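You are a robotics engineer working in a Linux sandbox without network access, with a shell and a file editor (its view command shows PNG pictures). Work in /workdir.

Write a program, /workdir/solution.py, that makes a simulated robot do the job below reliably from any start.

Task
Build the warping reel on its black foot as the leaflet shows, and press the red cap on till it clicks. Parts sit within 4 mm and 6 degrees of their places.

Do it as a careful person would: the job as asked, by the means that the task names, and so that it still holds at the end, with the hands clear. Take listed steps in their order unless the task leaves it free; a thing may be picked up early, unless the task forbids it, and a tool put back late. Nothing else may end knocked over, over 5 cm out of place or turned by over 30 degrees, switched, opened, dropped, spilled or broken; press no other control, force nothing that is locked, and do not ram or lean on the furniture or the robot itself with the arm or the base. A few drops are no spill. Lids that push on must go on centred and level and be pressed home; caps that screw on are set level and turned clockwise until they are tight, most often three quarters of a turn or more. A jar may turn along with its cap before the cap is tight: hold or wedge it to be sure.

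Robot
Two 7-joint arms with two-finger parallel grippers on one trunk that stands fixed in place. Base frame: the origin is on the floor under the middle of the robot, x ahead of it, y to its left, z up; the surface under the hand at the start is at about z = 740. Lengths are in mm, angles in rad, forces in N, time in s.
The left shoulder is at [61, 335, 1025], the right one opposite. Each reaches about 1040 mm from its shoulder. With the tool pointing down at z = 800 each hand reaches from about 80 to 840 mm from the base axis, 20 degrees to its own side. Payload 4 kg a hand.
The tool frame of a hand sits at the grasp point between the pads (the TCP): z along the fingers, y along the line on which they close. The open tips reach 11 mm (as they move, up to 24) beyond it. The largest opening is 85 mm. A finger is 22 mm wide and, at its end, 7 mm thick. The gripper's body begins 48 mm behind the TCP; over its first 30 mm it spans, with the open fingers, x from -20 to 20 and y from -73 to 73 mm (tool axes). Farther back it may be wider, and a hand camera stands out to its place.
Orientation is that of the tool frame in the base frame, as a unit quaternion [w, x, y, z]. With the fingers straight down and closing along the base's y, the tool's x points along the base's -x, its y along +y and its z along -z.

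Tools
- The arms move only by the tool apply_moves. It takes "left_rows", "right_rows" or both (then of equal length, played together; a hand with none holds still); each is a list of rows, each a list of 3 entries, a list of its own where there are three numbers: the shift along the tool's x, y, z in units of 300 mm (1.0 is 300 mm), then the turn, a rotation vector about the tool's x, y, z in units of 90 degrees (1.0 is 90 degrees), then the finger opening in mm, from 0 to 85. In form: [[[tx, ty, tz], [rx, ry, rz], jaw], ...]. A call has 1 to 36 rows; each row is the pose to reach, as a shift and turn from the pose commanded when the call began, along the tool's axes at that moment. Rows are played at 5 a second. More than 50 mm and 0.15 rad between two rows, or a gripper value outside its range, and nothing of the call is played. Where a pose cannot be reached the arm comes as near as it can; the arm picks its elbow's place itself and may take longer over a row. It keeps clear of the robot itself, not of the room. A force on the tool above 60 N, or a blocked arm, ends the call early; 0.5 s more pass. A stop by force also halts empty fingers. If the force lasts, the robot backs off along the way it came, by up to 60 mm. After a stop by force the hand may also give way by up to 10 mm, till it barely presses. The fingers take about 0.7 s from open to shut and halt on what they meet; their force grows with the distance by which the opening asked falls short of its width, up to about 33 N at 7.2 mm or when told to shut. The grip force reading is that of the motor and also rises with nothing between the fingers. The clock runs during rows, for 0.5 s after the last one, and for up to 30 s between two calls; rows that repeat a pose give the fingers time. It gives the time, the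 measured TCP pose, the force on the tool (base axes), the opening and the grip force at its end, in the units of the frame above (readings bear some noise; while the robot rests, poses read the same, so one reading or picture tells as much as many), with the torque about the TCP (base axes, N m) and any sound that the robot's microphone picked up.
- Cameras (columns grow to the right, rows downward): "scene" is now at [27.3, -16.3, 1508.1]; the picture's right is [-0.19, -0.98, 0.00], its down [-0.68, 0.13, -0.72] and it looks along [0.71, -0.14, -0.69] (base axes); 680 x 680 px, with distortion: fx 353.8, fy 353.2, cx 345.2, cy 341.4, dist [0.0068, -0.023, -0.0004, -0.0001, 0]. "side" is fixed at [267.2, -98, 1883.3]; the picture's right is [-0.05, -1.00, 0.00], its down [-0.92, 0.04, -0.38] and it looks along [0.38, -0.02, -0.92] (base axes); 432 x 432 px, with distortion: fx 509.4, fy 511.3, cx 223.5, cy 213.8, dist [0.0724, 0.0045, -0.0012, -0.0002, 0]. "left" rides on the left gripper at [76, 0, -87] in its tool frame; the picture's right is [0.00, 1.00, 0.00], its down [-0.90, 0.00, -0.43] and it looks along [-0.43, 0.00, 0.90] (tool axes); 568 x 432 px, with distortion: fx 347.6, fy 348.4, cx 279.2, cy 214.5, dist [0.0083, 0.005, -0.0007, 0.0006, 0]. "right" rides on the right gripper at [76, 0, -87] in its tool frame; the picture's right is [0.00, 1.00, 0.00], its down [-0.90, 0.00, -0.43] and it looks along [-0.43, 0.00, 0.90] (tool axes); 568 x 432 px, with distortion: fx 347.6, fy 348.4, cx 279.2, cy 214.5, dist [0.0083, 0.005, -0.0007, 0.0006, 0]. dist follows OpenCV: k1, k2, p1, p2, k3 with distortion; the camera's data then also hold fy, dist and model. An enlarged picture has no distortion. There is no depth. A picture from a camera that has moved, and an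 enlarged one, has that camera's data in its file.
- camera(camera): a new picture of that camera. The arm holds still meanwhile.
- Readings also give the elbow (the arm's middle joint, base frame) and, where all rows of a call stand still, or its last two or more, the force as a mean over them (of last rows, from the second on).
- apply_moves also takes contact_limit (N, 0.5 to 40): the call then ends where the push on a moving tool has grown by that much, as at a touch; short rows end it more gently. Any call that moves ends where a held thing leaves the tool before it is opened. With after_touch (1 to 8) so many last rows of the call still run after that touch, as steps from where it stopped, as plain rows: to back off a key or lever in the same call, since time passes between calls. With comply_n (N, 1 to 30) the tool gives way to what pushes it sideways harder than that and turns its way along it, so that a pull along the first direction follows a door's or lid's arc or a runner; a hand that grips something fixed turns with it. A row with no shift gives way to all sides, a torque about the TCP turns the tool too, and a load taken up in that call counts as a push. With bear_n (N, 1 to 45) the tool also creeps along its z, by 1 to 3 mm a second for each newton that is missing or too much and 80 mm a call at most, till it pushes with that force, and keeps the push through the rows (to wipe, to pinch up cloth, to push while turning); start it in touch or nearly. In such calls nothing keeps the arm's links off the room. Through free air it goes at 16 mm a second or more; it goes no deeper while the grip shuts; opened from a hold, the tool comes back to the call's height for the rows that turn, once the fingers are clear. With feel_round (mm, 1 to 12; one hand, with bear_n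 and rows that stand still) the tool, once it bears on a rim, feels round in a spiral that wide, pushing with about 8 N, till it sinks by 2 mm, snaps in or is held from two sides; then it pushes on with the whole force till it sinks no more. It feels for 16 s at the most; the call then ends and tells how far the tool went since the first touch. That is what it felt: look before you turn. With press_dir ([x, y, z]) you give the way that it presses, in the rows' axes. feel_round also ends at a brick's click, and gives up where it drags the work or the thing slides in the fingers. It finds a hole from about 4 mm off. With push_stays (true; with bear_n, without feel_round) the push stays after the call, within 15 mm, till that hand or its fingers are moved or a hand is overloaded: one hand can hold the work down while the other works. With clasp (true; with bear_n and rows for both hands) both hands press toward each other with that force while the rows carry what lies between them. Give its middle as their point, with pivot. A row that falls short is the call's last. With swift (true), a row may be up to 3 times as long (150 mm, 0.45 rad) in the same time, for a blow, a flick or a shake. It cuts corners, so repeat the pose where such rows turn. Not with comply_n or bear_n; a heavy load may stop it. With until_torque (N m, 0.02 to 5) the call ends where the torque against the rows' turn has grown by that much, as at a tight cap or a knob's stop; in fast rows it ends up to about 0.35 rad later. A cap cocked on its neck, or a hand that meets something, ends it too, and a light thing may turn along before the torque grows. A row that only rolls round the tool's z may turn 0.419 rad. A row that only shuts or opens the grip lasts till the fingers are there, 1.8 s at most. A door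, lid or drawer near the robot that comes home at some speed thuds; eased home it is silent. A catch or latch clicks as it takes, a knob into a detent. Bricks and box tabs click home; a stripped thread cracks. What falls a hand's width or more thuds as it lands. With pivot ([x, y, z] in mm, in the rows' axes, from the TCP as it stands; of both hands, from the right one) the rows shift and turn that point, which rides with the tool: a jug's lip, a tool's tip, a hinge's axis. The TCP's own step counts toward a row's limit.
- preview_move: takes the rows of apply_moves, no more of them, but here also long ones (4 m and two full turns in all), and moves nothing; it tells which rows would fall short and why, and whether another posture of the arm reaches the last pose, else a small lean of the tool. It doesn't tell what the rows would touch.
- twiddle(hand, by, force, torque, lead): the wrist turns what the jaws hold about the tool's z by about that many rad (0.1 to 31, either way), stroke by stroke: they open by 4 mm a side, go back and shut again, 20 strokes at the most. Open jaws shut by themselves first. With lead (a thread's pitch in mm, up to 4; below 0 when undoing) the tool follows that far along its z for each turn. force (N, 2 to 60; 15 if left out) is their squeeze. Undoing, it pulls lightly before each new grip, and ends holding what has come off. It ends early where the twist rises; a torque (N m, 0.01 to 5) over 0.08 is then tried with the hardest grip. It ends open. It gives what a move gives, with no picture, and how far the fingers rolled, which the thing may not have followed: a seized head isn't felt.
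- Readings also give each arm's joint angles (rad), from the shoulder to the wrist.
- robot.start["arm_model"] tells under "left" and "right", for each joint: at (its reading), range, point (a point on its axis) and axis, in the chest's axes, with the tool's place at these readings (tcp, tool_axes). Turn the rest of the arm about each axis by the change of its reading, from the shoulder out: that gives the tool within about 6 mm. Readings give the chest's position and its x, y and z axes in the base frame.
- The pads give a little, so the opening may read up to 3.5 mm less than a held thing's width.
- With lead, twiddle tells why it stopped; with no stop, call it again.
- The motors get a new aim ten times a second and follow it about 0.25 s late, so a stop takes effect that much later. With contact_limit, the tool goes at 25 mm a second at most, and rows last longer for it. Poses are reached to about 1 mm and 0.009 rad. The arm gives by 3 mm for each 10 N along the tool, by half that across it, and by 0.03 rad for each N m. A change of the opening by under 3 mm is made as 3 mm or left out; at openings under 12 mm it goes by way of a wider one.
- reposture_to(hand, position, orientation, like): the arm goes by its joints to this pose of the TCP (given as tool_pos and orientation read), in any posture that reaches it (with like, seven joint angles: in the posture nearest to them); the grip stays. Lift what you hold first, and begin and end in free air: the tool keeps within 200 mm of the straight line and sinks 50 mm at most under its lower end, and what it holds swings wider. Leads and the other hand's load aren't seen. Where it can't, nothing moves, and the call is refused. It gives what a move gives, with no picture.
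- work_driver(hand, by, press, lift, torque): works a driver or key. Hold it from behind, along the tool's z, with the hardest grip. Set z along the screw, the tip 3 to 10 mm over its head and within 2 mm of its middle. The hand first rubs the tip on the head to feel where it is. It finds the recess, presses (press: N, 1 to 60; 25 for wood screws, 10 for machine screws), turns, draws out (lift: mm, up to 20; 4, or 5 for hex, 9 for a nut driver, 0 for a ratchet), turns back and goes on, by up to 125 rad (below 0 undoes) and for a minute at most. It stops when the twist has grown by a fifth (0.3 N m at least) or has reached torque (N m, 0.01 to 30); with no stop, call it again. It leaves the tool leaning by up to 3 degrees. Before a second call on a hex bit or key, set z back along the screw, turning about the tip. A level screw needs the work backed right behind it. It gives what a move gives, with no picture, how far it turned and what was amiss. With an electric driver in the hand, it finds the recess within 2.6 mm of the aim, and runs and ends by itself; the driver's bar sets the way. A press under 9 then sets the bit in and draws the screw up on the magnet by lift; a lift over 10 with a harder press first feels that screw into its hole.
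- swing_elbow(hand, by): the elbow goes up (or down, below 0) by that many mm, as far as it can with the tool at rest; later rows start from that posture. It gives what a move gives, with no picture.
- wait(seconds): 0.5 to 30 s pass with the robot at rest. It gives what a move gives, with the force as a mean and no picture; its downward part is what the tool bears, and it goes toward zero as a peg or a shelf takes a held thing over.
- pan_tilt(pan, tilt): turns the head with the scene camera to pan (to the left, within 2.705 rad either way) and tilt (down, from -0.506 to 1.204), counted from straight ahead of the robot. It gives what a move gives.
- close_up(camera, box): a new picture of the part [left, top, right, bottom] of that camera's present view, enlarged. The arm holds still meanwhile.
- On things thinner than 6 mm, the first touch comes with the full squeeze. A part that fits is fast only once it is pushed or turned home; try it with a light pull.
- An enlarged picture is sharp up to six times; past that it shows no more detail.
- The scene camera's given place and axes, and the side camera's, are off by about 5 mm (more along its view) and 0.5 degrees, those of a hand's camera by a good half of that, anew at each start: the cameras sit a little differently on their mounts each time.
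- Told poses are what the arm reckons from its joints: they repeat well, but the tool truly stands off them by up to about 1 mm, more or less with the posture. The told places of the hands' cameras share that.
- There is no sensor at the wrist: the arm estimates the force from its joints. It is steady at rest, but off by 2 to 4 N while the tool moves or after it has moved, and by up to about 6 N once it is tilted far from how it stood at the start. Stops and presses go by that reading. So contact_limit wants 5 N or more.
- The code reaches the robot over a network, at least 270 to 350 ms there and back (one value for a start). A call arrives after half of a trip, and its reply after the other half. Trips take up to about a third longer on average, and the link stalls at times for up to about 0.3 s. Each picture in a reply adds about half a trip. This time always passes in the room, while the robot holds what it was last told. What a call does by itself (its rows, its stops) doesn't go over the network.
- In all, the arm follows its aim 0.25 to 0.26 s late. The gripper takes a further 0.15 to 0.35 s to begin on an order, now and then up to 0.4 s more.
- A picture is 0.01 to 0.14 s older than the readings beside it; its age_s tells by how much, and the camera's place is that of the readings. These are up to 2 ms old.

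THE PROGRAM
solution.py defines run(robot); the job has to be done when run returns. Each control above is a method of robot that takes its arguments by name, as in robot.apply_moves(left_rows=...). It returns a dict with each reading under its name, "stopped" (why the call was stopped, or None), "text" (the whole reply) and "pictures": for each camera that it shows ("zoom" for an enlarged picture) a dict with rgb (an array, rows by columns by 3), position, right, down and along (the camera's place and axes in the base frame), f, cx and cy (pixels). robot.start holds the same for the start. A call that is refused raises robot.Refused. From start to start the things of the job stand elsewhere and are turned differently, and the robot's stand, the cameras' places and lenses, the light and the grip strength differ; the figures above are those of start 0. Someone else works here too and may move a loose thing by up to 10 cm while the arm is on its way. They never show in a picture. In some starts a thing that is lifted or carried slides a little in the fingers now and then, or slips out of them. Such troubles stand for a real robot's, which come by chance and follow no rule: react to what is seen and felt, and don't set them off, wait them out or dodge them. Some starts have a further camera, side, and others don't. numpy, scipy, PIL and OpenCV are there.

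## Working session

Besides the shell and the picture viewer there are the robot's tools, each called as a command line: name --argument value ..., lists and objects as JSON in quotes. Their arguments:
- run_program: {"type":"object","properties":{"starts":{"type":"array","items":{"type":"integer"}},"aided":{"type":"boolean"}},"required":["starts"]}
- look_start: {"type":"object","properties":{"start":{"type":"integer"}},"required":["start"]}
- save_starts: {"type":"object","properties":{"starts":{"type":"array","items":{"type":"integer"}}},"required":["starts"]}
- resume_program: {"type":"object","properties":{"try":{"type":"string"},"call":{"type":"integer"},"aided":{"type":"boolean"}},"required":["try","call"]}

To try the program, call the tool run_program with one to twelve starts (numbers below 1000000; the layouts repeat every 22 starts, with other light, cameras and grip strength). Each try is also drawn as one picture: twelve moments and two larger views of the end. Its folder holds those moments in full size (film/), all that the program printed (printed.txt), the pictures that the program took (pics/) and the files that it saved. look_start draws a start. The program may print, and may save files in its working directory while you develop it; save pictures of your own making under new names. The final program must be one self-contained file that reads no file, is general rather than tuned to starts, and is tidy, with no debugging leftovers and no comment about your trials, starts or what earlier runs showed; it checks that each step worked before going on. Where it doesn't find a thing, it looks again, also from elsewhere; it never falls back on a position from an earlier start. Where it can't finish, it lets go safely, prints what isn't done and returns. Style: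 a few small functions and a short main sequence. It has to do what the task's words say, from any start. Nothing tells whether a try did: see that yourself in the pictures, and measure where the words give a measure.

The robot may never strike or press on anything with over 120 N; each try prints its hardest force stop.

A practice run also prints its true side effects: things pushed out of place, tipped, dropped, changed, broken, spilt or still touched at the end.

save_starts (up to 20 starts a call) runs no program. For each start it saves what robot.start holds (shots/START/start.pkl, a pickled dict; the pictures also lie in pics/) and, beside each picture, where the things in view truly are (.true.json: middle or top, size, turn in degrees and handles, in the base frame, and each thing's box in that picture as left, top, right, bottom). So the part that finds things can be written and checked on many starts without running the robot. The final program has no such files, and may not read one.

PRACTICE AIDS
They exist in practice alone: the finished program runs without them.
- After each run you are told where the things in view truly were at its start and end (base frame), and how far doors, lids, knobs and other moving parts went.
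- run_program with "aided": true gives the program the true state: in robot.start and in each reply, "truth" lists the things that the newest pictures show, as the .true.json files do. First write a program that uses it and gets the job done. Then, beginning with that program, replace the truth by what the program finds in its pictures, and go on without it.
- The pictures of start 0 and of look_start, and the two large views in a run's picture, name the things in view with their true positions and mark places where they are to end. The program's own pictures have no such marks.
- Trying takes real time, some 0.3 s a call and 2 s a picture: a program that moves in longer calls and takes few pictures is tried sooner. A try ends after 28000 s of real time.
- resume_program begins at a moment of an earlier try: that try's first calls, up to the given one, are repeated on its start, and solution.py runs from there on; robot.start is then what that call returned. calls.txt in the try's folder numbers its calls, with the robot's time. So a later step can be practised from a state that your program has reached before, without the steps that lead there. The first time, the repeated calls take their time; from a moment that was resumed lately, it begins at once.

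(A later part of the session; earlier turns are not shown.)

```bash
cd /workdir/dev; cat p5_grip.py p6_bench.py
```

```text
# ---------------------------------------------------------------- choosing grips

HOVER = 42.0
BEST_TILT = {RING: 55, ARM: 35, STAVE: 28, CAP: 20}
TILTS = (-35, -28, -20, -8, 8, 20, 28, 35, 42, 48, 52, 55, 58)


def level_frame(thing):
    """The thing's pose, turned by quarter turns so that its z points most nearly up."""
    pose = thing.pose if thing.shape is ARM else thing.pose @ turn(z=bearing(thing.pose[2]))
    quarters = [turn(x, y) for x, y in ((0, 0), (180, 0), (90, 0), (-90, 0), (0, 90), (0, -90))]
    return max((pose @ quarter for quarter in quarters), key=lambda level: level[2, 2])


def low_grip(tilt, width, height, depth):
    """The tool's pose round a spot: the pads' lowest corner at a height, and their middle at a depth over it."""
    pose, slope = pointing(0, tilt), np.tan(np.radians(abs(tilt)))
    ahead = (min(depth / slope, 22 * np.hypot(1, slope) - depth * slope) - depth * slope) / 2 * np.sign(tilt)
    corner = carry(pose, (-11 * np.sign(tilt), 0, tip_reach(width)))
    return frame((-ahead, 0, height) - corner) @ pose


def grips(thing):
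    """The ways to take a part as it lies, each as a cost and the tool's pose in the part's own axes."""
    level = inv(thing.pose) @ level_frame(thing)
    on_end = thing.shape is not ARM and abs(level[2, 2]) > 0.9
    for heading in range(0, 360, 15 if on_end else 90):
        side = level @ turn(z=heading)
        length, width, height = np.abs(carry(inv(side), thing.shape.corners)).max(0)
        if width > 30 or (thing.shape is not ARM and abs(side[2, 1]) > 0.5):
            continue
        if height > 30:
            yield from ((0, side @ shift(z=height - 32) @ pointing(0, tilt) @ shift(z=-6)) for tilt in TILTS)
            continue
        backs = {ARM: ((0, 46), (1.5, 58), (3, 72), (5, 98)), STAVE: ((0, 44), (0, -44), (3, 0))}.get(
            thing.shape, ((0, 0),) if on_end else ((0, 0), (1, 3), (1, -3), (3, 6), (3, -6)))
        for tilt, (cost, back), lift in product(TILTS, backs, (0, 1, 2, 3) if on_end else (0, 2)):
            tool = low_grip(tilt, 2 * width, min(0.275 * height, 2.2) + lift - height, min(height, 8))
            yield cost + 1.2 * lift, side @ shift(-back) @ tool


def variants(shape, pose):
    """All the poses that look the same as this one."""
    flips = [pose, pose @ turn(x=180)] if shape in (RING, STAVE) else [pose]
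    return [flip @ turn(z=spin) for flip in flips for spin in range(0, 360, 180 if shape is ARM else 15)]


def tilt_of(tool):
    """How far the fingers are tilted from straight down toward the camera's side."""
    return np.degrees(np.arctan2(tool[2, 0], -tool[2, 2]))


def awkwardness(hand, pose, rise):
    """The cost of coming down to a pose: for a rolled wrist, a stretched arm and fingers that don't close level."""
    if abs(pose[2, 1]) > 0.4 or not -42 < tilt_of(pose) < 72 or not (
            hand.reaches(pose) and hand.reaches(shift(z=rise + 8) @ pose)):
        return np.inf
    stretch = norm(pose[:3, 3] - WRIST_BEHIND * pose[:3, 2] - hand.shoulder)
    return (hand.facing(pose) / 50) ** 2 + max(stretch - 670, 0) / 25 + 4 * abs(pose[2, 1])


def crowding(hand, pose, opening, things, rise):
    """The cost of the things that the open hand passes on its way straight down to a pose."""
    gap = 7.0
    for z in (0, *np.linspace(9, rise, 2 + int(rise / 30))):
        gap = min(gap, hand.clearance(shift(z=z) @ pose, things, opening) + 6.5 * (z == 0))
        if gap < (7 if z == 0 else 1.5):
            return np.inf
    return 1.5 * (7 - gap)


def cheapest(options, further_cost):
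    """Of (cost, option), the least total cost and its option, working out further costs only where needed."""
    least, best = np.inf, None
    for cost, option in sorted(options, key=lambda option: option[0]):
        if cost >= least - 0.3:
            break
        total = cost + further_cost(option)
        least, best = (total, option) if total < least else (least, best)
    return least, best


class Goal:
    """A place to bring a part to: straight down from `rise` over it, with the camera on top if it is a seat."""

    def __init__(self, shape, pose, rise, is_seat):
        self.shape, self.pose, self.rise, self.is_seat = shape, pose, rise, is_seat
        self.variants = np.array(variants(shape, pose))

    def tilt_costs(self, tool):
        """For each variant of the goal, the cost of the tilt that the tool would have there."""
        tools = (self.variants @ tool).transpose(1, 2, 0)
        tilts, level = tilt_of(tools), np.abs(tools[2, 1]) < 0.3
        if self.is_seat:
            return np.where(level & (tilts > 14) & (tilts < 72), np.abs(tilts - BEST_TILT[self.shape]) / 5, np.inf)
        return np.where(level & (tilts > -42) & (tilts < 62), 0.0, np.inf)

    def best(self, hand, tool, things):
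        """The cost of bringing the part here with this grip, and the variant of the goal to take for it."""
        opening = width_across(self.shape, tool) + 10
        options = [(awkwardness(hand, pose @ tool, self.rise), pose)
                   for cost, pose in zip(self.tilt_costs(tool), self.variants) if cost < np.inf]
        return cheapest(options, lambda pose: crowding(hand, pose @ tool, opening, things, self.rise))


def best_grip(hand, thing, tools, goal, things, balked):
    """The cost and the best of these grips with which the hand can both take the part and bring it to the goal."""
    onward, options = {}, []
    for cost, tool in tools:
        cost += goal.tilt_costs(tool).min()
        if cost < np.inf and all(span(pose, thing.pose @ tool) > 40 for pose in balked):
            options.append((cost + awkwardness(hand, thing.pose @ tool, HOVER), tool))

    def further_cost(tool):
        alike = tuple(np.round([*tool[2], norm(tool[:2, 3])], 2))
        if alike not in onward:
            onward[alike] = goal.best(hand, tool, things)[0]
        if onward[alike] == np.inf:
            return np.inf
        return onward[alike] + crowding(hand, thing.pose @ tool, width_across(thing.shape, tool) + 13, things, HOVER)

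    return cheapest(options, further_cost)


# ---------------------------------------------------------------- the work bench

ORDER = (RING, ARM, ARM, STAVE, STAVE, STAVE, STAVE, ARM, ARM, CAP)
LOWER_CROSS, UPPER_CROSS, CAP_LEVEL = BOSS_TOP + 17, BOSS_TOP + 155, AXLE_TOP - 1


class Bench:
    """What is known of the things on the table, and the looks that keep it up to date."""

    def __init__(self, robot):
        self.robot, readings = robot, dict(robot.start)
        self.left, self.right = self.hands = Hand(robot, "left", readings), Hand(robot, "right", readings)
        self.head_picture = self.overview = self.table = self.foot = self.leaflet = self.rack = None
        self.head_correction = np.eye(4)
        self.built, self.loose, self.balked = [], [], []

    def parts(self, shape):
        return [part for part in self.built if part.shape is shape]

    def fixed(self):
        return [thing for thing in (self.foot, self.leaflet, self.rack, *self.built) if thing]

    def things(self, but=None):
        return [thing for thing in self.fixed() + self.loose if thing is not but]

    def missing(self, shape):
        """How many parts of this shape are neither on the reel nor known to lie somewhere."""
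        return ORDER.count(shape) - sum(part.shape is shape for part in self.built + self.loose)

    def hands_for(self, point):
        return sorted(self.hands, key=lambda hand: norm(point - hand.shoulder))

    def bring_in(self, hand):
        """Gets the other hand out of this one's way."""
        for other in self.hands:
            if other is not hand:
                other.park(self.things())

    def get_ready(self):
        self.find_fixtures()
        self.survey()
        seen_at, eye = self.foot.at.copy(), View(self.head_picture).pose
        self.calibrate(self.left)
        self.calibrate(self.right)
        offset = frame(self.foot.at - seen_at)
        self.head_correction = inv(eye) @ offset @ eye @ self.head_correction
        self.table = carry(offset, self.table)
        move_all([thing for thing in self.things() if thing is not self.foot], offset)

    def find_fixtures(self):
        """Finds the table, the foot and the leaflet with the head's camera."""
        for hand in self.hands:
            if self.foot is None:
                hand.move(frame(hand.rest[:3, 3], hand.aim[:3, :3]))
                hand.straighten()
            hand.park(self.things())
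        for pan, tilt in ((0, 0.85), (0.15, 0.7), (-0.15, 0.95)):
            self.left.note(self.robot.pan_tilt(pan=pan, tilt=tilt))
            self.head_picture = self.robot.camera(camera="scene")["pictures"]["scene"]
            view = View(self.head_picture, self.head_correction)
            self.table, self.foot = table_outline(view), find_foot(view)
            self.leaflet = self.foot and find_leaflet(view.keep_to(self.table), self.foot)
            if self.leaflet:
                return
        raise Trouble("the foot and the leaflet are not in sight")

    def calibrate(self, hand):
        """Works out how the hand's camera sits on its mount, from looks at the foot."""
        self.bring_in(hand)
        marks, sights = np.array([(0, 0, 12), (0, 0, AXLE_TOP - 8)]), []
        for swing, tilt, distance in ((0, 45, 300), (45, 58, 230), (0, 28, 290), (-45, 58, 230)):
            for pose in hand.viewpoints(self.foot.at + 80 * UP, self.things(), (distance, distance + 40),
                                        (tilt, tilt + 10), swing):
                hand.travel(pose, self.things(), 1)
                view, foot = hand.view(), Thing(FOOT, self.foot.pose)
                if (refit(foot, [view], [], 8 if sights else 30, (5, 5, 5, 0, 0, 0), 0.45)
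                        and fit([foot], [view], [], (5, 5, 5, 1, 1, 0)) > 0.5):
                    sights.append((view.pose, carry(inv(view.pose) @ foot.pose, marks)))
                    self.foot.pose = shift(*foot.at[:2], TABLE_Z)
        if len(sights) < 2:
            raise Trouble(f"the {hand.name} hand's camera doesn't see the foot")

        def misses(values):
            correction, foot = shift(*values[:3]) @ turn(*values[3:6]), shift(*values[6:], TABLE_Z)
            errors = [(carry(inv(pose @ correction) @ foot, marks) - seen) / (0.5, 0.5, 0.8) for pose, seen in sights]
            return np.r_[np.ravel(errors), values[:6] / (2, 2, 3, 0.25, 0.25, 0.25)]

        values = least_squares(misses, np.r_[np.zeros(6), self.foot.at[:2]], loss="soft_l1").x
        hand.correction = hand.correction @ shift(*values[:3]) @ turn(*values[3:6])
        self.foot.pose = shift(*values[6:], TABLE_Z)

    def survey(self):
        """Looks over the whole table with the head's camera, with both hands out of the way."""
        for hand in self.hands:
            hand.park(self.things())
        corners = box((400, 880), self.foot.at[1] + np.array([-560, 620]), (TABLE_Z,))
        part = zoom_box(self.head_picture, View(self.head_picture).pose, corners)
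        picture = self.robot.close_up(camera="scene", box=part)["pictures"]["zoom"]
        self.overview = View(picture, self.head_correction).keep_to(self.table)
        self.follow_reel([self.overview], [], 110, 180)
        self.scan([self.overview], ARM)
        self.rack = find_rack(self.overview, [thing for thing in self.things(but=self.rack)
                                              if thing.shape is not STAVE or thing in self.built]) or self.rack
        for shape in (RING, CAP, STAVE):
            self.scan([self.overview], shape)

    def inspect(self, point, shape, close):
        """Looks at a place from two sides with a hand's camera, and notes the parts of this shape there."""
        radius = {RING: 75, CAP: 50}.get(shape) if close else None
        distances, sidestep = ((200, 250, 300, 350), 0.4) if radius else ((300, 350, 400), 0.25)
        for hand in self.hands_for(point):
            stands, views = hand.viewpoints(point, self.things(), distances, sidestep=sidestep), []
            for pose in stands:
                self.bring_in(hand)
                hand.travel(pose, self.things())
                views.append(hand.view(radius and ball(point, radius)).keep_to(self.table))
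            if views:
                if self.rack:
                    refit(self.rack, views, self.things(but=self.rack), 8, (3, 3, 0, 0, 0, 1), 0.5)
                return self.scan(views, shape, sure=bool(radius) or shape in (ARM, STAVE))

    def scan(self, views, shape, sure=False):
        """Replaces what is known of the loose parts of this shape by what the views show."""
        known = [thing for thing in self.things() if thing in self.fixed() or thing.shape is not shape]
        unseen = [old for old in self.loose if old.shape is shape
                  and not all(view.shows(ball(old.at, 12), known).any() for view in views)]
        wanted = ORDER.count(shape) - len(self.parts(shape))
        if shape is STAVE:
            found = staves_in(self.rack, views, known) if self.rack else []
            if len(found) < wanted:
                found += spot_lying_staves(views, known + found, wanted - len(found))
        else:
            found = {ARM: spot_arms, RING: spot_ring, CAP: spot_cap}[shape](views, known) if wanted else []
        for thing in found:
            thing.sure = sure
        found += [old for old in unseen if all(norm(new.at - old.at) > 22 for new in found)]
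        self.loose = [thing for thing in self.loose if thing.shape is not shape] + found[:wanted]

    def follow_reel(self, views, others, reach=10, spin=25):
        """Brings the place of the reel, and the turn of each of its arms, up to date."""
        reel, arms, staves = [self.foot, *self.built], self.parts(ARM), self.parts(STAVE)
        foot = Thing(FOOT, self.foot.pose)
        if not any(refit(foot, views[:1], others + self.built, way, (3, 3, 0, 0, 0, 0), 0.42) for way in {10, reach}):
            raise Trouble("the foot is not where it was")
        move_all(reel, frame((foot.at - self.foot.at) * (1, 1, 0)))
        if arms:
            search(arms + staves, views[:1], others + [self.foot], 0, spin)
        for side in range(min(len(arms), 2)):
            group = arms[side::2] + staves[2 * side:2 * side + 2]
            fit(group, views, others + [part for part in reel if part not in group], (0, 0, 0, 0, 0, 2))

    def seat(self):
        """Where the next part belongs."""
        shape, arms = ORDER[len(self.built)], self.parts(ARM)
        count = len(self.parts(shape))
        if shape is STAVE:
            hole = carry(arms[count // 2].pose, (HOLE_X * (1 - 2 * (count % 2)), 0, 0))
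            return Goal(shape, shift(*hole[:2], TABLE_Z + LOWER_CROSS + 69), 25, True)
        level = {RING: BOSS_TOP + 4, CAP: CAP_LEVEL, ARM: LOWER_CROSS if count < 2 else UPPER_CROSS}[shape]
        pose = shift(*self.foot.at[:2], TABLE_Z + level)
        if shape is ARM:
            yaw = bearing(arms[max(count - 2, 0)].pose[:3, 0]) + 90 * (count == 1) if count else self.first_yaw()
            pose = pose @ turn(z=yaw) @ turn(x=180 * (count % 2))
        return Goal(shape, pose, TABLE_Z + AXLE_TOP + 8 - Thing(shape, pose).lowest(), True)

    def first_yaw(self):
        """The turn for the lower cross that is clear of the leaflet and within the left hand's reach."""
        def cost(yaw):
            poses = [shift(*self.foot.at[:2], TABLE_Z + LOWER_CROSS) @ turn(z=yaw + side) for side in (0, 90)]
            room = min(Thing(ARM, pose).clearance([self.leaflet, *filter(None, [self.rack])]) for pose in poses)
            return (30 - room) / 3 + sum(min(awkwardness(self.left, pose @ shift(-53, 0, 18) @ pointing(0, 42), 176), 50)
                                         for pose in poses)
        return min(range(-110, 0, 5), key=cost)

    def resting_places(self, shape):
        """Where a part can be put down on the bare table, in the ways that may lead to a better grip."""
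        attitudes = {RING: [turn()], STAVE: [turn(y=90)], CAP: [turn(), turn(y=90)],
                     ARM: [turn(x=180 * (len(self.parts(ARM)) % 2)), turn(y=90)]}[shape]
        spots = sorted(product((470, 530), range(-400, 401, 100)), key=lambda spot: abs(abs(spot[1]) - 240) + spot[0] / 2)
        for attitude in attitudes:
            yaws = (0,) if attitude[2, 2] > 0.9 and shape is not ARM else (0, 90, 180, 270, 45, 135, 225, 315)
            for yaw, side in product(yaws, (1, -1)):
                poses = (shift(*spot, TABLE_Z - Thing(shape, attitude).lowest()) @ turn(z=yaw) @ attitude
                         for spot in spots if spot[1] * side > 0)
                yield from (Goal(shape, pose, HOVER, False) for pose in islice(filter(
                    lambda pose: self.is_bare(Thing(shape, pose)), poses), 1))

    def is_bare(self, thing):
        """Whether the table is bare under and round a thing."""
        ground = np.vstack([carry(thing.pose, thing.shape.skin) + step for step in ball(0, 30)])
        ground[:, 2] = TABLE_Z
        green = self.overview.sample(self.overview.colours["green"], self.overview.pixels(ground))
        return green.mean() > 0.97 and thing.clearance(self.things()) >= 30
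```

```bash
cd /workdir/dev; cat p7_job.py; cat env.py dbg.py ed.py mont.py; ls ../runs ../shots
```

```text
# ---------------------------------------------------------------- taking a part

def plan(bench, thing, steps, others):
    """The hand, grip and goal of the first of so many moves that bring a part to its seat; None if there are none."""
    tools = list(grips(thing))
    for goal in bench.resting_places(thing.shape) if steps > 1 else [bench.seat()]:
        for hand in bench.hands_for((thing.at + goal.pose[:3, 3] * (steps > 1)) / (1 + (steps > 1))):
            tool = best_grip(hand, thing, tools, goal, others, bench.balked)[1]
            if tool is not None:
                if steps == 1 or plan(bench, Thing(thing.shape, goal.pose), steps - 1, others):
                    return hand, tool, goal
                break
    return None


def choose(bench, shape):
    """The next loose part of this shape with its plan. Parts that aren't known are looked for, also from elsewhere."""
    def rank(part):
        distance = norm((part.at - bench.foot.at)[:2])
        ready = abs(part.pose[2, 2] - seat.pose[2, 2]) < 0.3 or shape is not ARM
        return not (bench.foot.gap(carry(part.pose, shape.skin)) < 25), not ready, distance

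    seat, hopeless = bench.seat(), []
    places = iter([None] + [(x, bench.foot.at[1] + y, TABLE_Z) for y in (-250, 0, -500, 250, 500) for x in (780, 560)])
    while True:
        part = min((part for part in bench.loose if part.shape is shape and part not in hopeless), key=rank, default=None)
        if part is None:
            place = next(places, ()) if bench.missing(shape) else ()
            if place == ():
                raise Trouble(f"there is no {shape.name} that can be taken")
            bench.survey() if place is None else bench.inspect(np.array(place), shape, close=False)
        elif not part.sure:
            in_rack = shape is STAVE and abs(part.pose[2, 2]) > 0.9
            bench.inspect(carry(bench.rack.pose, (39, 0, 70)) if in_rack else part.at, shape, close=True)
            bench.loose = [other for other in bench.loose if other is not part]
        else:
            for steps in (1, 2, 3):
                if move := plan(bench, part, steps, bench.things(but=part)):
                    return part, *move
            hopeless.append(part)


def take(bench, hand, thing, tool):
    """Looks at the part once more from just over it, then grips and lifts it."""
    shape, others = thing.shape, bench.things(but=thing)
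    bench.bring_in(hand)
    bench.balked.append(thing.pose @ tool)
    hand.opening = width_across(shape, tool) + 13
    hover = HOVER + 33 * (thing.corners()[:, 2].max() > (thing.pose @ tool)[2, 3] + 15)
    hand.travel(shift(z=hover) @ thing.pose @ tool, bench.things())
    thing.sure = False
    if not refit(thing, [hand.view(thing.surroundings(16))], others, 5, (2, 2, 0.4, 0.5, 0.5, 2), 0.55):
        bench.balked.pop()
        raise Trouble(f"the {shape.name} is not where it was")
    target = thing.pose @ tool
    free = hand.move(shift(z=hover) @ target) and hand.feel((14 - hover) * UP, 10)
    if free:
        hand.settle(shift(z=14) @ target, 0.6)
        free = hand.feel(-14 * UP, 7, 12) or hand.pose[2, 3] < target[2, 3] + (5 if shape is ARM else 1.5)
    if not free:
        hand.move(shift(z=30) @ hand.aim)
        raise Trouble(f"something is in the way of the fingers at the {shape.name}")
    hand.set_fingers(0)
    if abs(hand.width - width_across(shape, tool) + 0.75) > 3.25:
        hand.set_fingers(width_across(shape, tool) + 13)
        hand.move(shift(z=HOVER) @ hand.aim)
        raise Trouble(f"the fingers missed the {shape.name}")
    grip = inv(hand.pose) @ thing.pose
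    hand.held, hand.grip = thing, shift(y=-carry(grip, nearest_on_axis(shape, tool))[1]) @ grip
    bench.loose.remove(thing)
    bench.balked.clear()
    lift(bench, hand)


def nearest_on_axis(shape, tool):
    """The point of the part's long axis that lies between the pads."""
    return tool[:3, 3] * {ARM: (1, 0, 0), STAVE: (0, 0, 1)}.get(shape, (0, 0, 0))


def lift(bench, hand):
    """Lifts the part off the axle if it is on it, and else as far as nothing is over it."""
    part, things = hand.held, bench.things()
    way = TABLE_Z + AXLE_TOP + 10 - part.lowest()
    if norm((part.at - bench.foot.at)[:2]) > 8:
        least = min(hand.clearance(hand.aim, things), 3) - 1.5
        way = next((z - 5 for z in range(10, 50, 5) if hand.clearance(shift(z=z) @ hand.aim, things) < least), 45)
    hand.move(shift(z=way) @ hand.aim, step=15)


def measure_held(hand, views):
    """Finds how the part sits in the fingers, where it may have slid."""
    shape, pad = hand.held.shape, carry(hand.pose, (0, 0, 12))
    slips = [(0, 0), (-5, 0), (5, 0), (-11, 0), (11, 0), (0, 5), (-5, 5), (5, 5), (0, 11)]
    guesses = [Thing(shape, shift(z=-sunk) @ turn(*angle * hand.pose[:3, 1], about=pad) @ hand.held.pose)
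               for angle, sunk in slips]
    best, score = best_of(guesses, views, [], (2, 2, 2, 3, 3, 2), 6)
    if score < 0.45:
        raise Trouble(f"the {shape.name} doesn't show in the fingers")
    hand.held.pose, hand.grip = best.pose, inv(hand.pose) @ best.pose


def let_go(hand):
    hand.held = None
    hand.set_fingers(round(hand.width) + 12)
    hand.move(hand.aim @ shift(z=-32), step=15)


def put_down(bench, hand, goals):
    """Puts the held part down on the table, at the first of these goals that the hand can get to."""
    part = hand.held
    pose = next((pose for goal in goals if (pose := goal.best(hand, inv(hand.grip), bench.things())[1]) is not None), None)
    if pose is None:
        raise Trouble(f"there is no place to put the {part.shape.name} down")
    hand.travel(shift(z=20) @ pose @ inv(hand.grip), bench.things(), 2)
    with suppress(Trouble):
        measure_held(hand, [hand.view(part.surroundings(10))])
    hand.move(shift(z=9) @ pose @ inv(hand.grip))
    hand.settle(shift(z=9) @ pose @ inv(hand.grip), 1.0)
    hand.feel(-12 * UP, 5, 6)
    part.pose, part.sure = shift(*(part.at - pose[:3, 3])[:2]) @ pose, True
    bench.loose.append(part)
    let_go(hand)


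# ---------------------------------------------------------------- putting a part on

def stand_by(bench, hand, over, mate):
    """A pose close to the one over the seat, from which the camera sees the place that the held part goes on."""
    around = mate + circle(11, 0, count=8)[:, :3]
    for way, swing in product((22, 30, 38, 46, 56, 68, 82), (180, 90, -90, 135, -135)):
        pose = shift(*carry(turn(z=heading_of(over) + swing), (way, 0, 6))) @ over
        if (not any(solid.hides(around, hand.camera_pose(pose)[:3, 3], 1).any() for solid in hand.solids(pose))
                and hand.reaches(pose) and hand.clearance(pose, bench.things()) > 6):
            return pose
    raise Trouble(f"there is no place from which to see the seat of the {hand.held.shape.name}")


def measure_seat(bench, hand, views, seat):
    """The seat as the views show it, from the hole or the axle's tip that the part goes on."""
    shape = hand.held.shape
    bench.follow_reel(views, [hand.held])
    now = bench.seat().pose
    if shape is STAVE:
        outward = bearing(now[:3, 3] - bench.foot.at)
        mate, others = Thing(ARM_END, shift(*now[:2, 3], TABLE_Z + LOWER_CROSS) @ turn(z=outward)), []
    else:
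        mate, others = Thing(AXLE_TIP, bench.foot.pose), bench.built
    if not refit(mate, views[1:], [hand.held, *others], 4, (1, 1, 0.3, 0, 0, 0), 0.35):
        raise Trouble(f"the seat of the {shape.name} doesn't show")
    spin = wrapped(bearing(now[:3, 0]) - bearing(seat[:3, 0]), 180) if shape is ARM and bench.parts(ARM) else 0
    return frame((*mate.at[:2], now[2, 3]), (turn(z=spin) @ seat)[:3, :3])


def line_up(bench, hand, goal):
    """Brings the held part exactly over its seat, and gives the seat."""
    part, seat = hand.held, goal.best(hand, inv(hand.grip), bench.things())[1]
    if seat is None:
        raise Trouble(f"the {part.shape.name} can't be brought to its seat with this grip")
    mate = seat[:3, 3] - 60 * UP if part.shape is STAVE else bench.foot.at + (AXLE_TOP - 6) * UP
    hand.travel(stand_by(bench, hand, shift(z=goal.rise) @ seat @ inv(hand.grip), mate), bench.things(), 2)
    views = [hand.view(), hand.view(np.vstack([ball(mate, 16), ball(part.at, 32 if part.shape is RING else 20)]))]
    measure_held(hand, views)
    seat = measure_seat(bench, hand, views, seat)
    over = shift(z=goal.rise) @ seat @ inv(hand.grip)
    if not hand.move(shift(z=6) @ over, over):
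        raise Trouble(f"the {part.shape.name} was held up over its seat")
    hand.settle(over)
    return seat


def lower(hand, seat):
    """Lowers the held part onto its seat, feeling round once if it rests on a rim; tells whether it got there."""
    def left():
        return hand.held.at[2] - seat[2, 3]

    def down_to(height, force, speed):
        return hand.feel((seat[:3, 3] - hand.held.at) * (0.7, 0.7, 1) + height * UP, force, speed)

    free = hand.feel(-min(left() + 0.5, 34) * UP, 7, 10)
    if not free and left() > 4:
        hand.press(9, feel_round=3)
        seat, free = frame((*hand.held.at[:2], seat[2, 3])), "sank" in hand.readings["text"]
    while free and left() > 16:
        free = down_to(max(left() - 45, 14), 10, 25)
    if free and left() > 0.5:
        down_to(-0.8, 7, 10)
    return left() < 3


def press_home(hand):
    """Presses the cap on till it clicks; where no click is heard, a light pull tells whether it is fast."""
    rest = hand.aim
    for force in (14, 22, 30):
        hand.press(force)
        if hand.heard & {"snap", "click"}:
            break
    hand.move(frame(hand.pose[:3, 3], rest[:3, :3]) @ shift(z=-0.5), pause=2)
    return bool(hand.heard & {"snap", "click"}) or not hand.feel(5 * UP, 5, 4)


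def check_seated(bench, hand, shape, seat):
    """Looks whether the part that was let go sits in its place, and if so counts it to the reel."""
    views, others = [hand.view(Thing(shape, seat).surroundings(18))], bench.fixed()
    guesses = [Thing(shape, shift(z=z) @ seat) for z in (0, 9, 16)]
    for guess in guesses if shape is ARM else ():
        search([guess], views, others, 0, 20)
    part, score = best_of(guesses, views, others, (2, 2, 4, 2, 2, 3 * (shape is ARM)), 3)
    if score < 0.5:
        raise Trouble(f"the {shape.name} is not on its seat")
    if abs(part.at[2] - seat[2, 3]) > 4 or angle_between(part.pose[:3, 2], seat[:3, 2]) > 5:
        part.sure = True
        bench.loose.append(part)
        raise Trouble(f"the {shape.name} doesn't sit right")
    part.pose = seat @ turn(z=turn_of(inv(seat) @ part.pose)[2] * (shape is ARM))
    bench.built.append(part)


def put_on(bench, hand):
    shape, goal = hand.held.shape, bench.seat()
    seat = line_up(bench, hand, goal)
    over = hand.aim
    hand.heard.clear()
    try:
        if not (lower(hand, seat) and (shape is not CAP or press_home(hand))):
            hand.move(frame((*hand.aim[:2, 3], over[2, 3]), hand.aim[:3, :3]), step=15)
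            raise Trouble(f"the {shape.name} doesn't go home")
    except Slipped:
        if shape is CAP:
            raise
    let_go(hand)
    check_seated(bench, hand, shape, seat)


# ---------------------------------------------------------------- the job

def add_part(bench, failures):
    """Puts the next part on the reel. After a failure it looks round again, or takes the part afresh."""
    shape, hand = ORDER[len(bench.built)], next((hand for hand in bench.hands if hand.held), None)
    if hand and failures % 3 == 0:
        put_down(bench, hand, bench.resting_places(shape))
    if failures and not (hand and hand.held):
        bench.survey()
    for _ in range(4):
        if hand and hand.held:
            return put_on(bench, hand)
        part, hand, tool, goal = choose(bench, shape)
        take(bench, hand, part, tool)
        if not goal.is_seat:
            put_down(bench, hand, chain([goal], bench.resting_places(shape)))
    raise Trouble(f"no good grip on the {shape.name} was found")


def persist(robot, step, tries):
    """Does a step, telling it how often it has failed, till it works; tells whether it did."""
    for failures in range(tries):
        try:
            step(failures)
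            return True
        except (Trouble, robot.Refused) as trouble:
            print(trouble)
    return False


def stand_back(bench, hand, failures):
    """Lets go of what the hand still holds, on the table or else on what is under it, and clears the hand away."""
    if hand.held and not failures:
        put_down(bench, hand, bench.resting_places(hand.held.shape))
    if hand.held:
        hand.feel((TABLE_Z - hand.held.lowest()) * UP, 7)
        let_go(hand)
    if failures:
        hand.move(shift(z=30) @ hand.aim)
    hand.park(bench.things())


def run(robot):
    bench = Bench(robot)
    going = persist(robot, lambda failures: bench.get_ready(), 3)
    while going and len(bench.built) < len(ORDER):
        going = persist(robot, partial(add_part, bench), 10)
    for hand in bench.hands:
        persist(robot, partial(stand_back, bench, hand), 3)
    if not going:
        print("Not done:", ", ".join(shape.name for shape in ORDER[len(bench.built):]))
import glob
for _f in sorted(glob.glob('/workdir/dev/p[0-9]_*.py'))+['/workdir/dev/dbg.py']: exec(compile(open(_f).read(),_f,'exec'))
# dev helpers: exec'd on top of the solution's namespace
import json, glob
def load(f, corr=np.eye(4), opening=None):
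    d=json.load(open(f.replace('.png','.json'))); d={k:(np.array(v) if isinstance(v,list) else v) for k,v in d.items()}
    d['rgb']=cv2.imread(f)[:,:,::-1].copy(); v=View(d,corr)
    if opening is not None: v.hand=hand_at(v.pose@inv(corr)@inv(CAMERA_MOUNT),opening)
    return v
def overlay(view, things, others=(), k=1):
    im=np.clip(view.rgb,0,255).astype(np.uint8)[:,:,::-1].copy()
    if k!=1: im=cv2.resize(im,None,fx=k,fy=k,interpolation=cv2.INTER_CUBIC)
    if things:
        P,_=visible_edges(things,view,others)
        for u,v in view.pixels(P):
            cv2.circle(im,(int(round(((u+.5)*k-.5)*16)),int(round(((v+.5)*k-.5)*16))),12,(255,255,0),-1,cv2.LINE_AA,4)
    return im
def classes(view):
    im=np.zeros(view.rgb.shape,np.uint8)
    for n,c in dict(green=(0,90,0),grey=(80,80,80),tan=(110,170,200),orange=(0,120,255),red=(0,0,255),white=(255,255,255)).items(): im[view.colours[n]>0]=c
    return im
def sheet(ims,cols=3,w=568,out='/tmp/m.png'):
    ims=[cv2.resize(i,(w,int(i.shape[0]*w/i.shape[1])),interpolation=cv2.INTER_AREA) for i in ims]; h=max(i.shape[0] for i in ims)
    W=np.zeros((h*((len(ims)+cols-1)//cols),w*cols,3),np.uint8)
    for k,i in enumerate(ims): W[(k//cols)*h:(k//cols)*h+i.shape[0],(k%cols)*w:(k%cols+1)*w]=i
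    cv2.imwrite(out,W)
def desc(t): return f"{t.shape.name} at {np.round(t.at,2)} yaw {bearing(t.pose[:3,0]):.2f} axis {np.round(np.degrees(np.arcsin(np.clip(t.pose[:2,2],-1,1))),1)}{'' if t.pose[2,2]>0 else ' DOWN'}"
np.set_printoptions(precision=2,suppress=True,linewidth=170)
import pickle, os
def state(f):
    """load a st_*.pkl: returns dict with Things and Views"""
    d=pickle.load(open(f,'rb')); G=globals()
    def T(t):
        if not t: return None
        x=Thing(G[t[0]],t[1].copy()); x.sure=len(t)>2 and t[2]; return x
    views=[]
    js=sorted(glob.glob(os.path.dirname(f)+'/pics/*.json'))
    for call,corr,hand in d['views']:
        best=None
        for j in js:
            m=json.load(open(j)); e=np.abs(np.array(list(m['position'])+[m['f'],m['cx'],m['cy']])-call).sum()
            if best is None or e<best[0]: best=(e,j)
        v=load(best[1].replace('.json','.png'),corr); v.file=best[1]
        if hand: v.hand=hand_at(hand[0],hand[1])
        if d['table'] is not None: v.keep_to(d['table'])
        views.append(v)
    d['views']=views
    for k in ('foot','leaflet','rack','thing'): d[k]=T(d.get(k))
    for k in ('built','loose'): d[k]=[T(t) for t in d[k]]
    d['held']={n:T(h[1]) for n,h in d['hands'].items()}
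    d['fixed']=[t for t in [d['foot'],d['leaflet'],d['rack']]+d['built'] if t]
    return d
def sub(f,a,b,n=1):
    f='/workdir/dev/'+f; s=open(f).read(); assert s.count(a)>=1,(f,a); assert n!=1 or s.count(a)==1,('many',f,a); open(f,'w').write(s.replace(a,b))
def block(f,start,end,new):
    f='/workdir/dev/'+f; s=open(f).read(); a=s.index(start); b=s.index(end,a+1) if end else len(s); open(f,'w').write(s[:a]+new+s[b:])
import sys,glob
from PIL import Image, ImageDraw
def mont(files,out,cols=3,w=568):
    ims=[Image.open(f).convert('RGB') for f in files]
    ims=[i.resize((w,int(i.height*w/i.width))) if i.width!=w else i for i in ims]
    h=max(i.height for i in ims); rows=(len(ims)+cols-1)//cols
    W=Image.new('RGB',(cols*w,rows*h))
    for k,(i,f) in enumerate(zip(ims,files)):
        ImageDraw.Draw(i).text((4,4),f.split('/')[-1],fill=(255,255,0)); W.paste(i,((k%cols)*w,(k//cols)*h))
    W.save(out)
if __name__=='__main__':
    cols=int(sys.argv[1]); w=int(sys.argv[2]); mont(sys.argv[3:],'/tmp/m.png',cols,w)
../runs:
002_start0
003_start0
004_start0
005_start0
006_start0
007_start0
008_start0
009_start0
010_start0

../shots:
0
1
10
11
12
13
14
15
16
17
18
19
2
3
4
5
6
7
8
9
```

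View /workdir/start0/pics/000_scene.png

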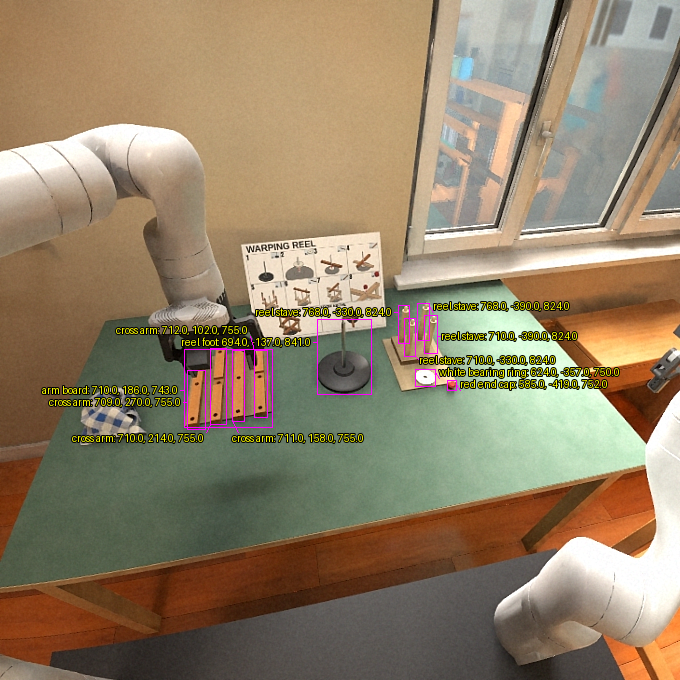

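```bash
cd /workdir; grep -n "posture" dev_v1/*.py; ls runs/007_start0 | head -80; head -c 3000 runs/007_start0/calls.txt; cat runs/010_start0/printed.txt | tail -30; nproc; free -g
```

```text
dev_v1/p4_hand.py:169:        posture = [-0.6, 0.1, 0.0, 1.9, 0.0, 0.85, 0.0]
dev_v1/p4_hand.py:170:        if np.abs(np.array(self.readings[self.name + "_joint angles"]) - posture).max() > 0.45:
dev_v1/p4_hand.py:171:            self.note(self.robot.reposture_to(hand=self.name, position=list(self.rest[:3, 3]),
dev_v1/p4_hand.py:172:                                              orientation=[w, x, y, z], like=posture))
bench_127.z
bench_45.z
bench_84.z
calls.txt
film
film.png
ov_009_scan.jpg
ov_013_calibrate.jpg
ov_016_calibrate.jpg
ov_019_calibrate.jpg
ov_023_calibrate.jpg
ov_030_calibrate.jpg
ov_033_calibrate.jpg
ov_036_calibrate.jpg
ov_039_calibrate.jpg
ov_044_scan.jpg
ov_052_scan.jpg
ov_054_take.jpg
ov_069_seat.jpg
ov_083_check_seated.jpg
ov_094_scan.jpg
ov_098_take.jpg
ov_112_seat.jpg
ov_126_check_seated.jpg
pics
printed.txt
solution.py
st_009_scan.pkl
st_013_calibrate.pkl
st_016_calibrate.pkl
st_019_calibrate.pkl
st_023_calibrate.pkl
st_030_calibrate.pkl
st_033_calibrate.pkl
st_036_calibrate.pkl
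st_039_calibrate.pkl
st_044_scan.pkl
st_052_scan.pkl
st_054_take.pkl
st_069_held.pkl
st_083_check_seated.pkl
st_094_scan.pkl
st_098_take.pkl
st_112_held.pkl
st_126_check_seated.pkl
1 4.6 s apply_moves
2 14.2 s reposture_to
3 16.4 s apply_moves
4 24.6 s reposture_to
5 26.1 s pan_tilt
6 26.4 s camera
7 28.7 s apply_moves
8 29.7 s apply_moves
9 30.1 s close_up
10 38.8 s apply_moves
11 39.9 s apply_moves
12 40.9 s apply_moves
13 41.2 s camera
14 44.6 s apply_moves
15 45.6 s apply_moves
16 45.9 s camera
17 49.4 s apply_moves
18 50.4 s apply_moves
19 50.7 s camera
20 54.1 s apply_moves
21 55.7 s apply_moves
22 56.9 s apply_moves
23 57.2 s camera
24 59.3 s apply_moves
25 64.7 s apply_moves
26 67.7 s reposture_to
27 71.5 s apply_moves
28 72.5 s apply_moves
29 73.5 s apply_moves
30 73.8 s camera
31 76.1 s apply_moves
32 77.1 s apply_moves
33 77.4 s camera
34 80.5 s apply_moves
35 81.5 s apply_moves
36 81.8 s camera
37 85.6 s apply_moves
38 86.6 s apply_moves
39 86.9 s camera
40 88.9 s apply_moves
41 91.8 s apply_moves
42 92.0 s camera
43 94.2 s apply_moves
44 94.5 s camera
45 97.8 s wait
46 99.5 s apply_moves
47 101.5 s apply_moves
48 101.8 s close_up
49 104.0 s apply_moves
50 106.0 s apply_moves
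51 108.2 s apply_moves
52 108.5 s close_up
53 112.1 s apply_moves
54 112.3 s close_up
55 113.6 s apply_moves
56 115.6 s apply_moves
57 116.8 s apply_moves
58 118.0 s apply_moves
59 119.2 s apply_moves
60 120.5 s apply_moves
61 121.7 s apply_moves
62 123.7 s apply_moves
63 125.9 s apply_moves
64 127.7 s apply_moves
65 129.0 s apply_moves
66 131.6 s apply_moves
67 132.8 s apply_moves
68 133.1 s camera
69 133.5 s close_up
70 135.4 s apply_moves
71 136.6 s apply_moves
72 137.8 s apply_moves
73 139.0 s apply_moves
74 140.2 s apply_moves
75 141.4 s apply_moves
76 145.6 s apply_moves
77 148.4 s apply_moves
78 151.2 s apply_moves
79 154.1 s apply_moves
80 156.7 s apply_moves
81 158.5 s apply_moves
82 160.1 s apply_moves
83 160.4 s close_up
84 161.9 s wait
85 164.4 s apply_moves
86 169.3 s apply_moves
87 171.3 s reposture_to
88 174.6 s apply_moves
89 175.8 s apply_moves
90 176.1 s camera
91 177.5 s apply_moves
92 179.5 s apply_moves
93 180.7 s apply_moves
94 181.0 s camera
95 186.5 s apply_moves
96 188.2 s apply_moves
97 190.3 s apply_moves
98 190.6 s camera
99 191.8 s apply_moves
100 193.8 s apply_moves
101 195.1 s apply_moves
102 196.3 s apply_moves
103 197.5 s apply_moves
104 198.7 s apply_moves
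105 200.7 s apply_moves
106 202.5 s apply_moves
107 204.3 s apply_moves
108 205.6 s apply_moves
109 209.7 s apply_moves
110 210.9 s apply_moves
111 211.2 s camera
112 211.6 s close_up
113 213.7 s apply_moves
114 214.9 s apply_moves
115 216.1 s apply_moves
116 217.3 s apply_moves
117 218.5 s apply_moves
118 219.7 s apply_moves
119 223.9 s apply_moves
120 226.7 s apply_moves
121 229.6 s apply_moves
122 232.0 s apply_moves
123 234.4 s apply_moves
124 236.2 s apply_moves
125 237.8 s apply_moves
126 238.1 s camera
127 239.7 s wait
128 241.9 s apply_moves
129 247.7 s apply_moves
130 250.6 s reposture_to
131 251.6 s apply_moves
left_joint angles: [-0.749, 0.096, -0.15, 1.848, -0.003, 0.939, 0.082]
left_elbow: [84.9, 361.1, 1444.1]
right_tool_pos: [686.2, -139.2, 958.6]
right_orientation: [-0.028, 0.975, 0.122, 0.182]
right_ft_force: [-7.7, -3.7, 27.4]
right_mean force: [-7.77, -3.83, 25.71]
right_moment: [0.03, 0.21, 0.06]
right_gripper_width: 21.5
right_grasp_force: 32.6
right None [ 0.29030801  0.35550754 -1.63866214]
time: 143.6
left_tool_pos: [399.2, 559.8, 1030.0]
left_orientation: [-0.034, 0.958, 0.256, 0.125]
left_ft_force: [0.6, 1.3, 0.3]
left_moment: [-0.16, 0.04, 0.07]
left_gripper_width: 85.3
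left_grasp_force: 0.1
left_joint angles: [-0.749, 0.096, -0.15, 1.848, -0.003, 0.939, 0.082]
left_elbow: [84.9, 361.1, 1444.1]
right_tool_pos: [686.4, -139.2, 958.6]
right_orientation: [-0.028, 0.975, 0.123, 0.18]
right_ft_force: [-6.5, -2.4, 23.5]
right_moment: [0.05, 0.16, 0.07]
right_gripper_width: 21.5
right_grasp_force: 32.7
right_joint angles: [0.08, 0.681, -0.398, 1.293, 0.36, 0.862, -0.286]
right_elbow None [ 0.40739804  0.35237215 -1.66707478]
[148s #77]    fit check_seated cap [692.6, -137.1, 940.1] yaw -165.0 lean [-0.5, 0.3] 0.82
[150s #78] SAVED 1 built
[156s #80] END wall 172 cpu 3
2
               total        used        free      shared  buff/cache   available
Mem:               3           0           3           0           0           3
Swap:              0           0           0
```

```bash
cd /workdir; python3 - <<'E'
import pickle,zlib,glob
for f in sorted(glob.glob('runs/007_start0/bench_*.z')):
    d=pickle.loads(zlib.decompress(open(f,'rb').read()))
    print(f, d['start']['left_joint angles'], d['start']['right_joint angles'])
print(d['start'].keys())
E
cat runs/007_start0/printed.txt | head -60
```

```text
runs/007_start0/bench_127.z [0.225, 0.356, -0.44, 1.332, 0.148, 1.487, 2.491] [-0.672, 0.457, 0.45, 1.485, -0.202, 1.246, -1.995]
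runs/007_start0/bench_45.z [0.225, 0.356, -0.44, 1.332, 0.148, 1.487, 2.491] [-0.672, 0.457, 0.45, 1.485, -0.202, 1.246, -1.995]
runs/007_start0/bench_84.z [0.225, 0.356, -0.44, 1.332, 0.148, 1.487, 2.491] [-0.672, 0.457, 0.45, 1.485, -0.202, 1.246, -1.995]
dict_keys(['stopped', 'text', 'time', 'left_tool_pos', 'left_orientation', 'left_ft_force', 'left_moment', 'left_gripper_width', 'left_grasp_force', 'left_joint angles', 'left_elbow', 'right_tool_pos', 'right_orientation', 'right_ft_force', 'right_moment', 'right_gripper_width', 'right_grasp_force', 'right_joint angles', 'right_elbow', 'chest position', 'chest axes', 'head pan, tilt', 'arm_model', 'pictures'])
[26s #6] fixtures foot [686.6, -142.1, 740.0] yaw 0.0 lean [0.0, 0.0] x [856.2, -109.2, 740.0] yaw -0.3 lean [0.0, -0.0]
[30s #9] scan 1 ['cross arm', 'stave', 'bearing ring', 'cap']
[30s #9]       cap [576.3, -420.7, 751.0] yaw 0.0 lean [0.0, 0.0] False 0.74
[30s #9]       bearing ring [614.7, -358.9, 751.0] yaw -0.0 lean [0.0, -0.0] False 0.83
[30s #9]       stave [700.9, -392.6, 824.0] yaw -0.2 lean [0.1, 0.4] False 0.72
[30s #9]       stave [700.7, -332.8, 823.8] yaw -0.2 lean [0.3, 0.3] False 0.68
[30s #9]       stave [758.7, -393.2, 824.1] yaw -0.2 lean [0.4, 0.2] False 0.72
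[30s #9]       stave [758.5, -333.3, 823.7] yaw -0.2 lean [-0.2, 0.4] False 0.71
[30s #9]       cross arm [702.2, 149.2, 755.0] yaw 0.4 lean [-0.0, -0.0] DOWN False 0.82
[30s #9]       cross arm [703.1, 94.4, 755.0] yaw 0.5 lean [0.0, -0.0] False 0.78
[30s #9]       cross arm [701.7, 204.3, 755.0] yaw 0.4 lean [0.0, 0.0] False 0.8
[30s #9]       cross arm [700.6, 259.5, 755.0] yaw 0.3 lean [-0.0, -0.0] DOWN False 0.81
[30s #9]       rack [690.4, -363.6, 740.0] yaw -0.2 lean [0.0, -0.0] False 0.83
[41s #13]    fit calibrate foot [692.7, -137.0, 740.3] yaw 0.0 lean [0.0, 0.0] 0.74
[41s #13]    fit calibrate foot [692.4, -137.0, 742.0] yaw 0.0 lean [-0.1, 0.3] 0.72
[46s #16]    fit calibrate foot [692.5, -137.1, 741.1] yaw 0.0 lean [-0.0, 0.0] 0.72
[46s #16]    fit calibrate foot [692.5, -137.4, 741.7] yaw -0.0 lean [-0.6, 0.1] 0.73
[50s #19]    fit calibrate foot [693.4, -137.4, 743.2] yaw -0.0 lean [0.0, 0.0] 0.83
[50s #19]    fit calibrate foot [693.2, -137.6, 743.3] yaw -0.0 lean [0.1, 0.3] 0.85
[57s #23]    fit calibrate foot [694.4, -136.1, 742.0] yaw -0.0 lean [0.0, 0.0] 0.75
[57s #23]    fit calibrate foot [694.2, -136.0, 743.1] yaw -0.0 lean [0.2, 0.7] 0.76
[57s #23] calib left [ 1.59 -1.78  2.99] [-0.21 -0.25  0.01] foot [693.9, -137.8, 740.0] yaw 0.0 lean [0.0, 0.0]
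[74s #30]    fit calibrate foot [692.2, -137.3, 737.2] yaw 0.0 lean [-0.0, 0.0] 0.69
[74s #30]    fit calibrate foot [692.4, -137.5, 737.7] yaw -0.0 lean [-0.5, 0.1] 0.69
[77s #33]    fit calibrate foot [692.7, -136.6, 737.4] yaw 0.0 lean [-0.0, 0.0] 0.72
[77s #33]    fit calibrate foot [692.9, -136.7, 738.3] yaw -0.0 lean [-0.7, -0.4] 0.72
[82s #36]    fit calibrate foot [691.9, -137.7, 739.2] yaw 0.0 lean [-0.0, 0.0] 0.78
[82s #36]    fit calibrate foot [692.0, -137.9, 738.8] yaw 0.0 lean [-0.3, 0.1] 0.81
[87s #39]    fit calibrate foot [693.1, -137.1, 736.0] yaw 0.0 lean [0.0, 0.0] 0.72
[87s #39]    fit calibrate foot [693.0, -137.3, 736.8] yaw 0.0 lean [-0.5, 0.4] 0.72
[87s #39] calib right [ 0.61 -3.47 -1.74] [-0.38 -0.15  0.04] foot [692.7, -137.0, 740.0] yaw 0.0 lean [0.0, 0.0]
[94s #44] scan 2 ['stave']
[94s #44]       stave [709.1, -390.0, 823.0] yaw -0.0 lean [-0.2, 0.2] True 0.68
[94s #44]       stave [709.0, -329.9, 823.0] yaw -0.0 lean [-0.1, 0.0] True 0.67
[94s #44]       stave [766.3, -390.6, 822.9] yaw -0.0 lean [0.5, 0.6] True 0.69
[94s #44]       stave [767.0, -330.3, 823.0] yaw -0.0 lean [-0.2, 0.4] True 0.65
[94s #44]       rack [698.8, -360.1, 740.0] yaw -0.0 lean [0.0, 0.0] False 0.74
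[98s #45] SAVED 0 built
[108s #52] scan 2 ['bearing ring']
[108s #52]       bearing ring [622.7, -356.1, 748.6] yaw -0.1 lean [-0.0, -0.6] True 0.92
[108s #52] TAKE bearing ring [622.7, -356.1, 748.6] yaw -0.1 lean [-0.0, -0.6] at [614.7, -356.3, 765.7] head -0 tilt 55
[112s #54]    fit take bearing ring [623.3, -356.3, 748.9] yaw -0.1 lean [0.0, -0.4] 0.94
[128s #64] took right 52.5 at [615.1, -357.1, 811.3] head 0 tilt 55 [0.4, 0.967, 0.689, 2.349, 0.377, -1.126, -0.623]
[133s #69] held bearing ring [637.9, -150.9, 959.0] yaw 15.0 lean [-0.8, 0.1] moved [ 0.3  0.1 -0.3] [-0.1 -0.7  0. ] 0.94
[133s #69]    fit follow_reel foot [693.4, -136.5, 740.0] yaw -0.0 lean [-0.0, 0.0] 0.64
[133s #69]    fit measure_seat x [692.9, -136.7, 740.0] yaw -0.0 lean [-0.0, -0.0] 0.56
[133s #69] seat [ 692.9 -136.7  770. ] at [629.7, -153.2, 976.7] head 15 tilt 55 [0.813, 0.449, 0.648, 2.149, 0.499, -0.401, -0.656]
[141s #75] over: off [ -0.5   0.2 183.2]
[157s #80] lowered: left -0.6 off [ 0.  -0.  -0.6] [2.6, 1.0, 1.3]
[160s #83]    fit check_seated bearing ring [692.7, -136.7, 768.7] yaw 15.0 lean [0.0, -0.1] 0.91
[162s #84] SAVED 1 built
[181s #94] scan 2 ['cross arm']
[181s #94]       cross arm [710.5, 156.6, 753.6] yaw 0.9 lean [-0.3, -1.7] DOWN True 0.9
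[181s #94]       cross arm [710.9, 101.4, 754.6] yaw 0.8 lean [0.5, 0.5] True 0.87
[181s #94]       cross arm [708.6, 268.8, 753.7] yaw 0.9 lean [-0.3, 0.3] DOWN True 0.87
[181s #94]       cross arm [749.0, 213.7, 754.1] yaw 0.9 lean [-0.2, 0.5] DOWN True 0.58
[181s #94] TAKE cross arm [710.9, 101.4, 754.6] yaw 0.8 lean [0.5, 0.5] at [657.7, 100.8, 773.1] head 1 tilt 34
[190s #98]    fit take cross arm [711.5, 101.3, 754.3] yaw 1.0 lean [0.5, 0.4] 0.87
[204s #107] took left 26.1 at [659.0, 99.9, 817.5] head 1 tilt 34 [0.714, 0.794, 0.339, 1.735, 0.478, 0.129, -1.021]
[211s #112] held cross arm [724.1, -131.7, 965.6] yaw -79.8 lean [-0.5, 0.0] moved [ 0.2 -0.8 -1.5] [ 0.1 -0.4  0.3] 0.89
```

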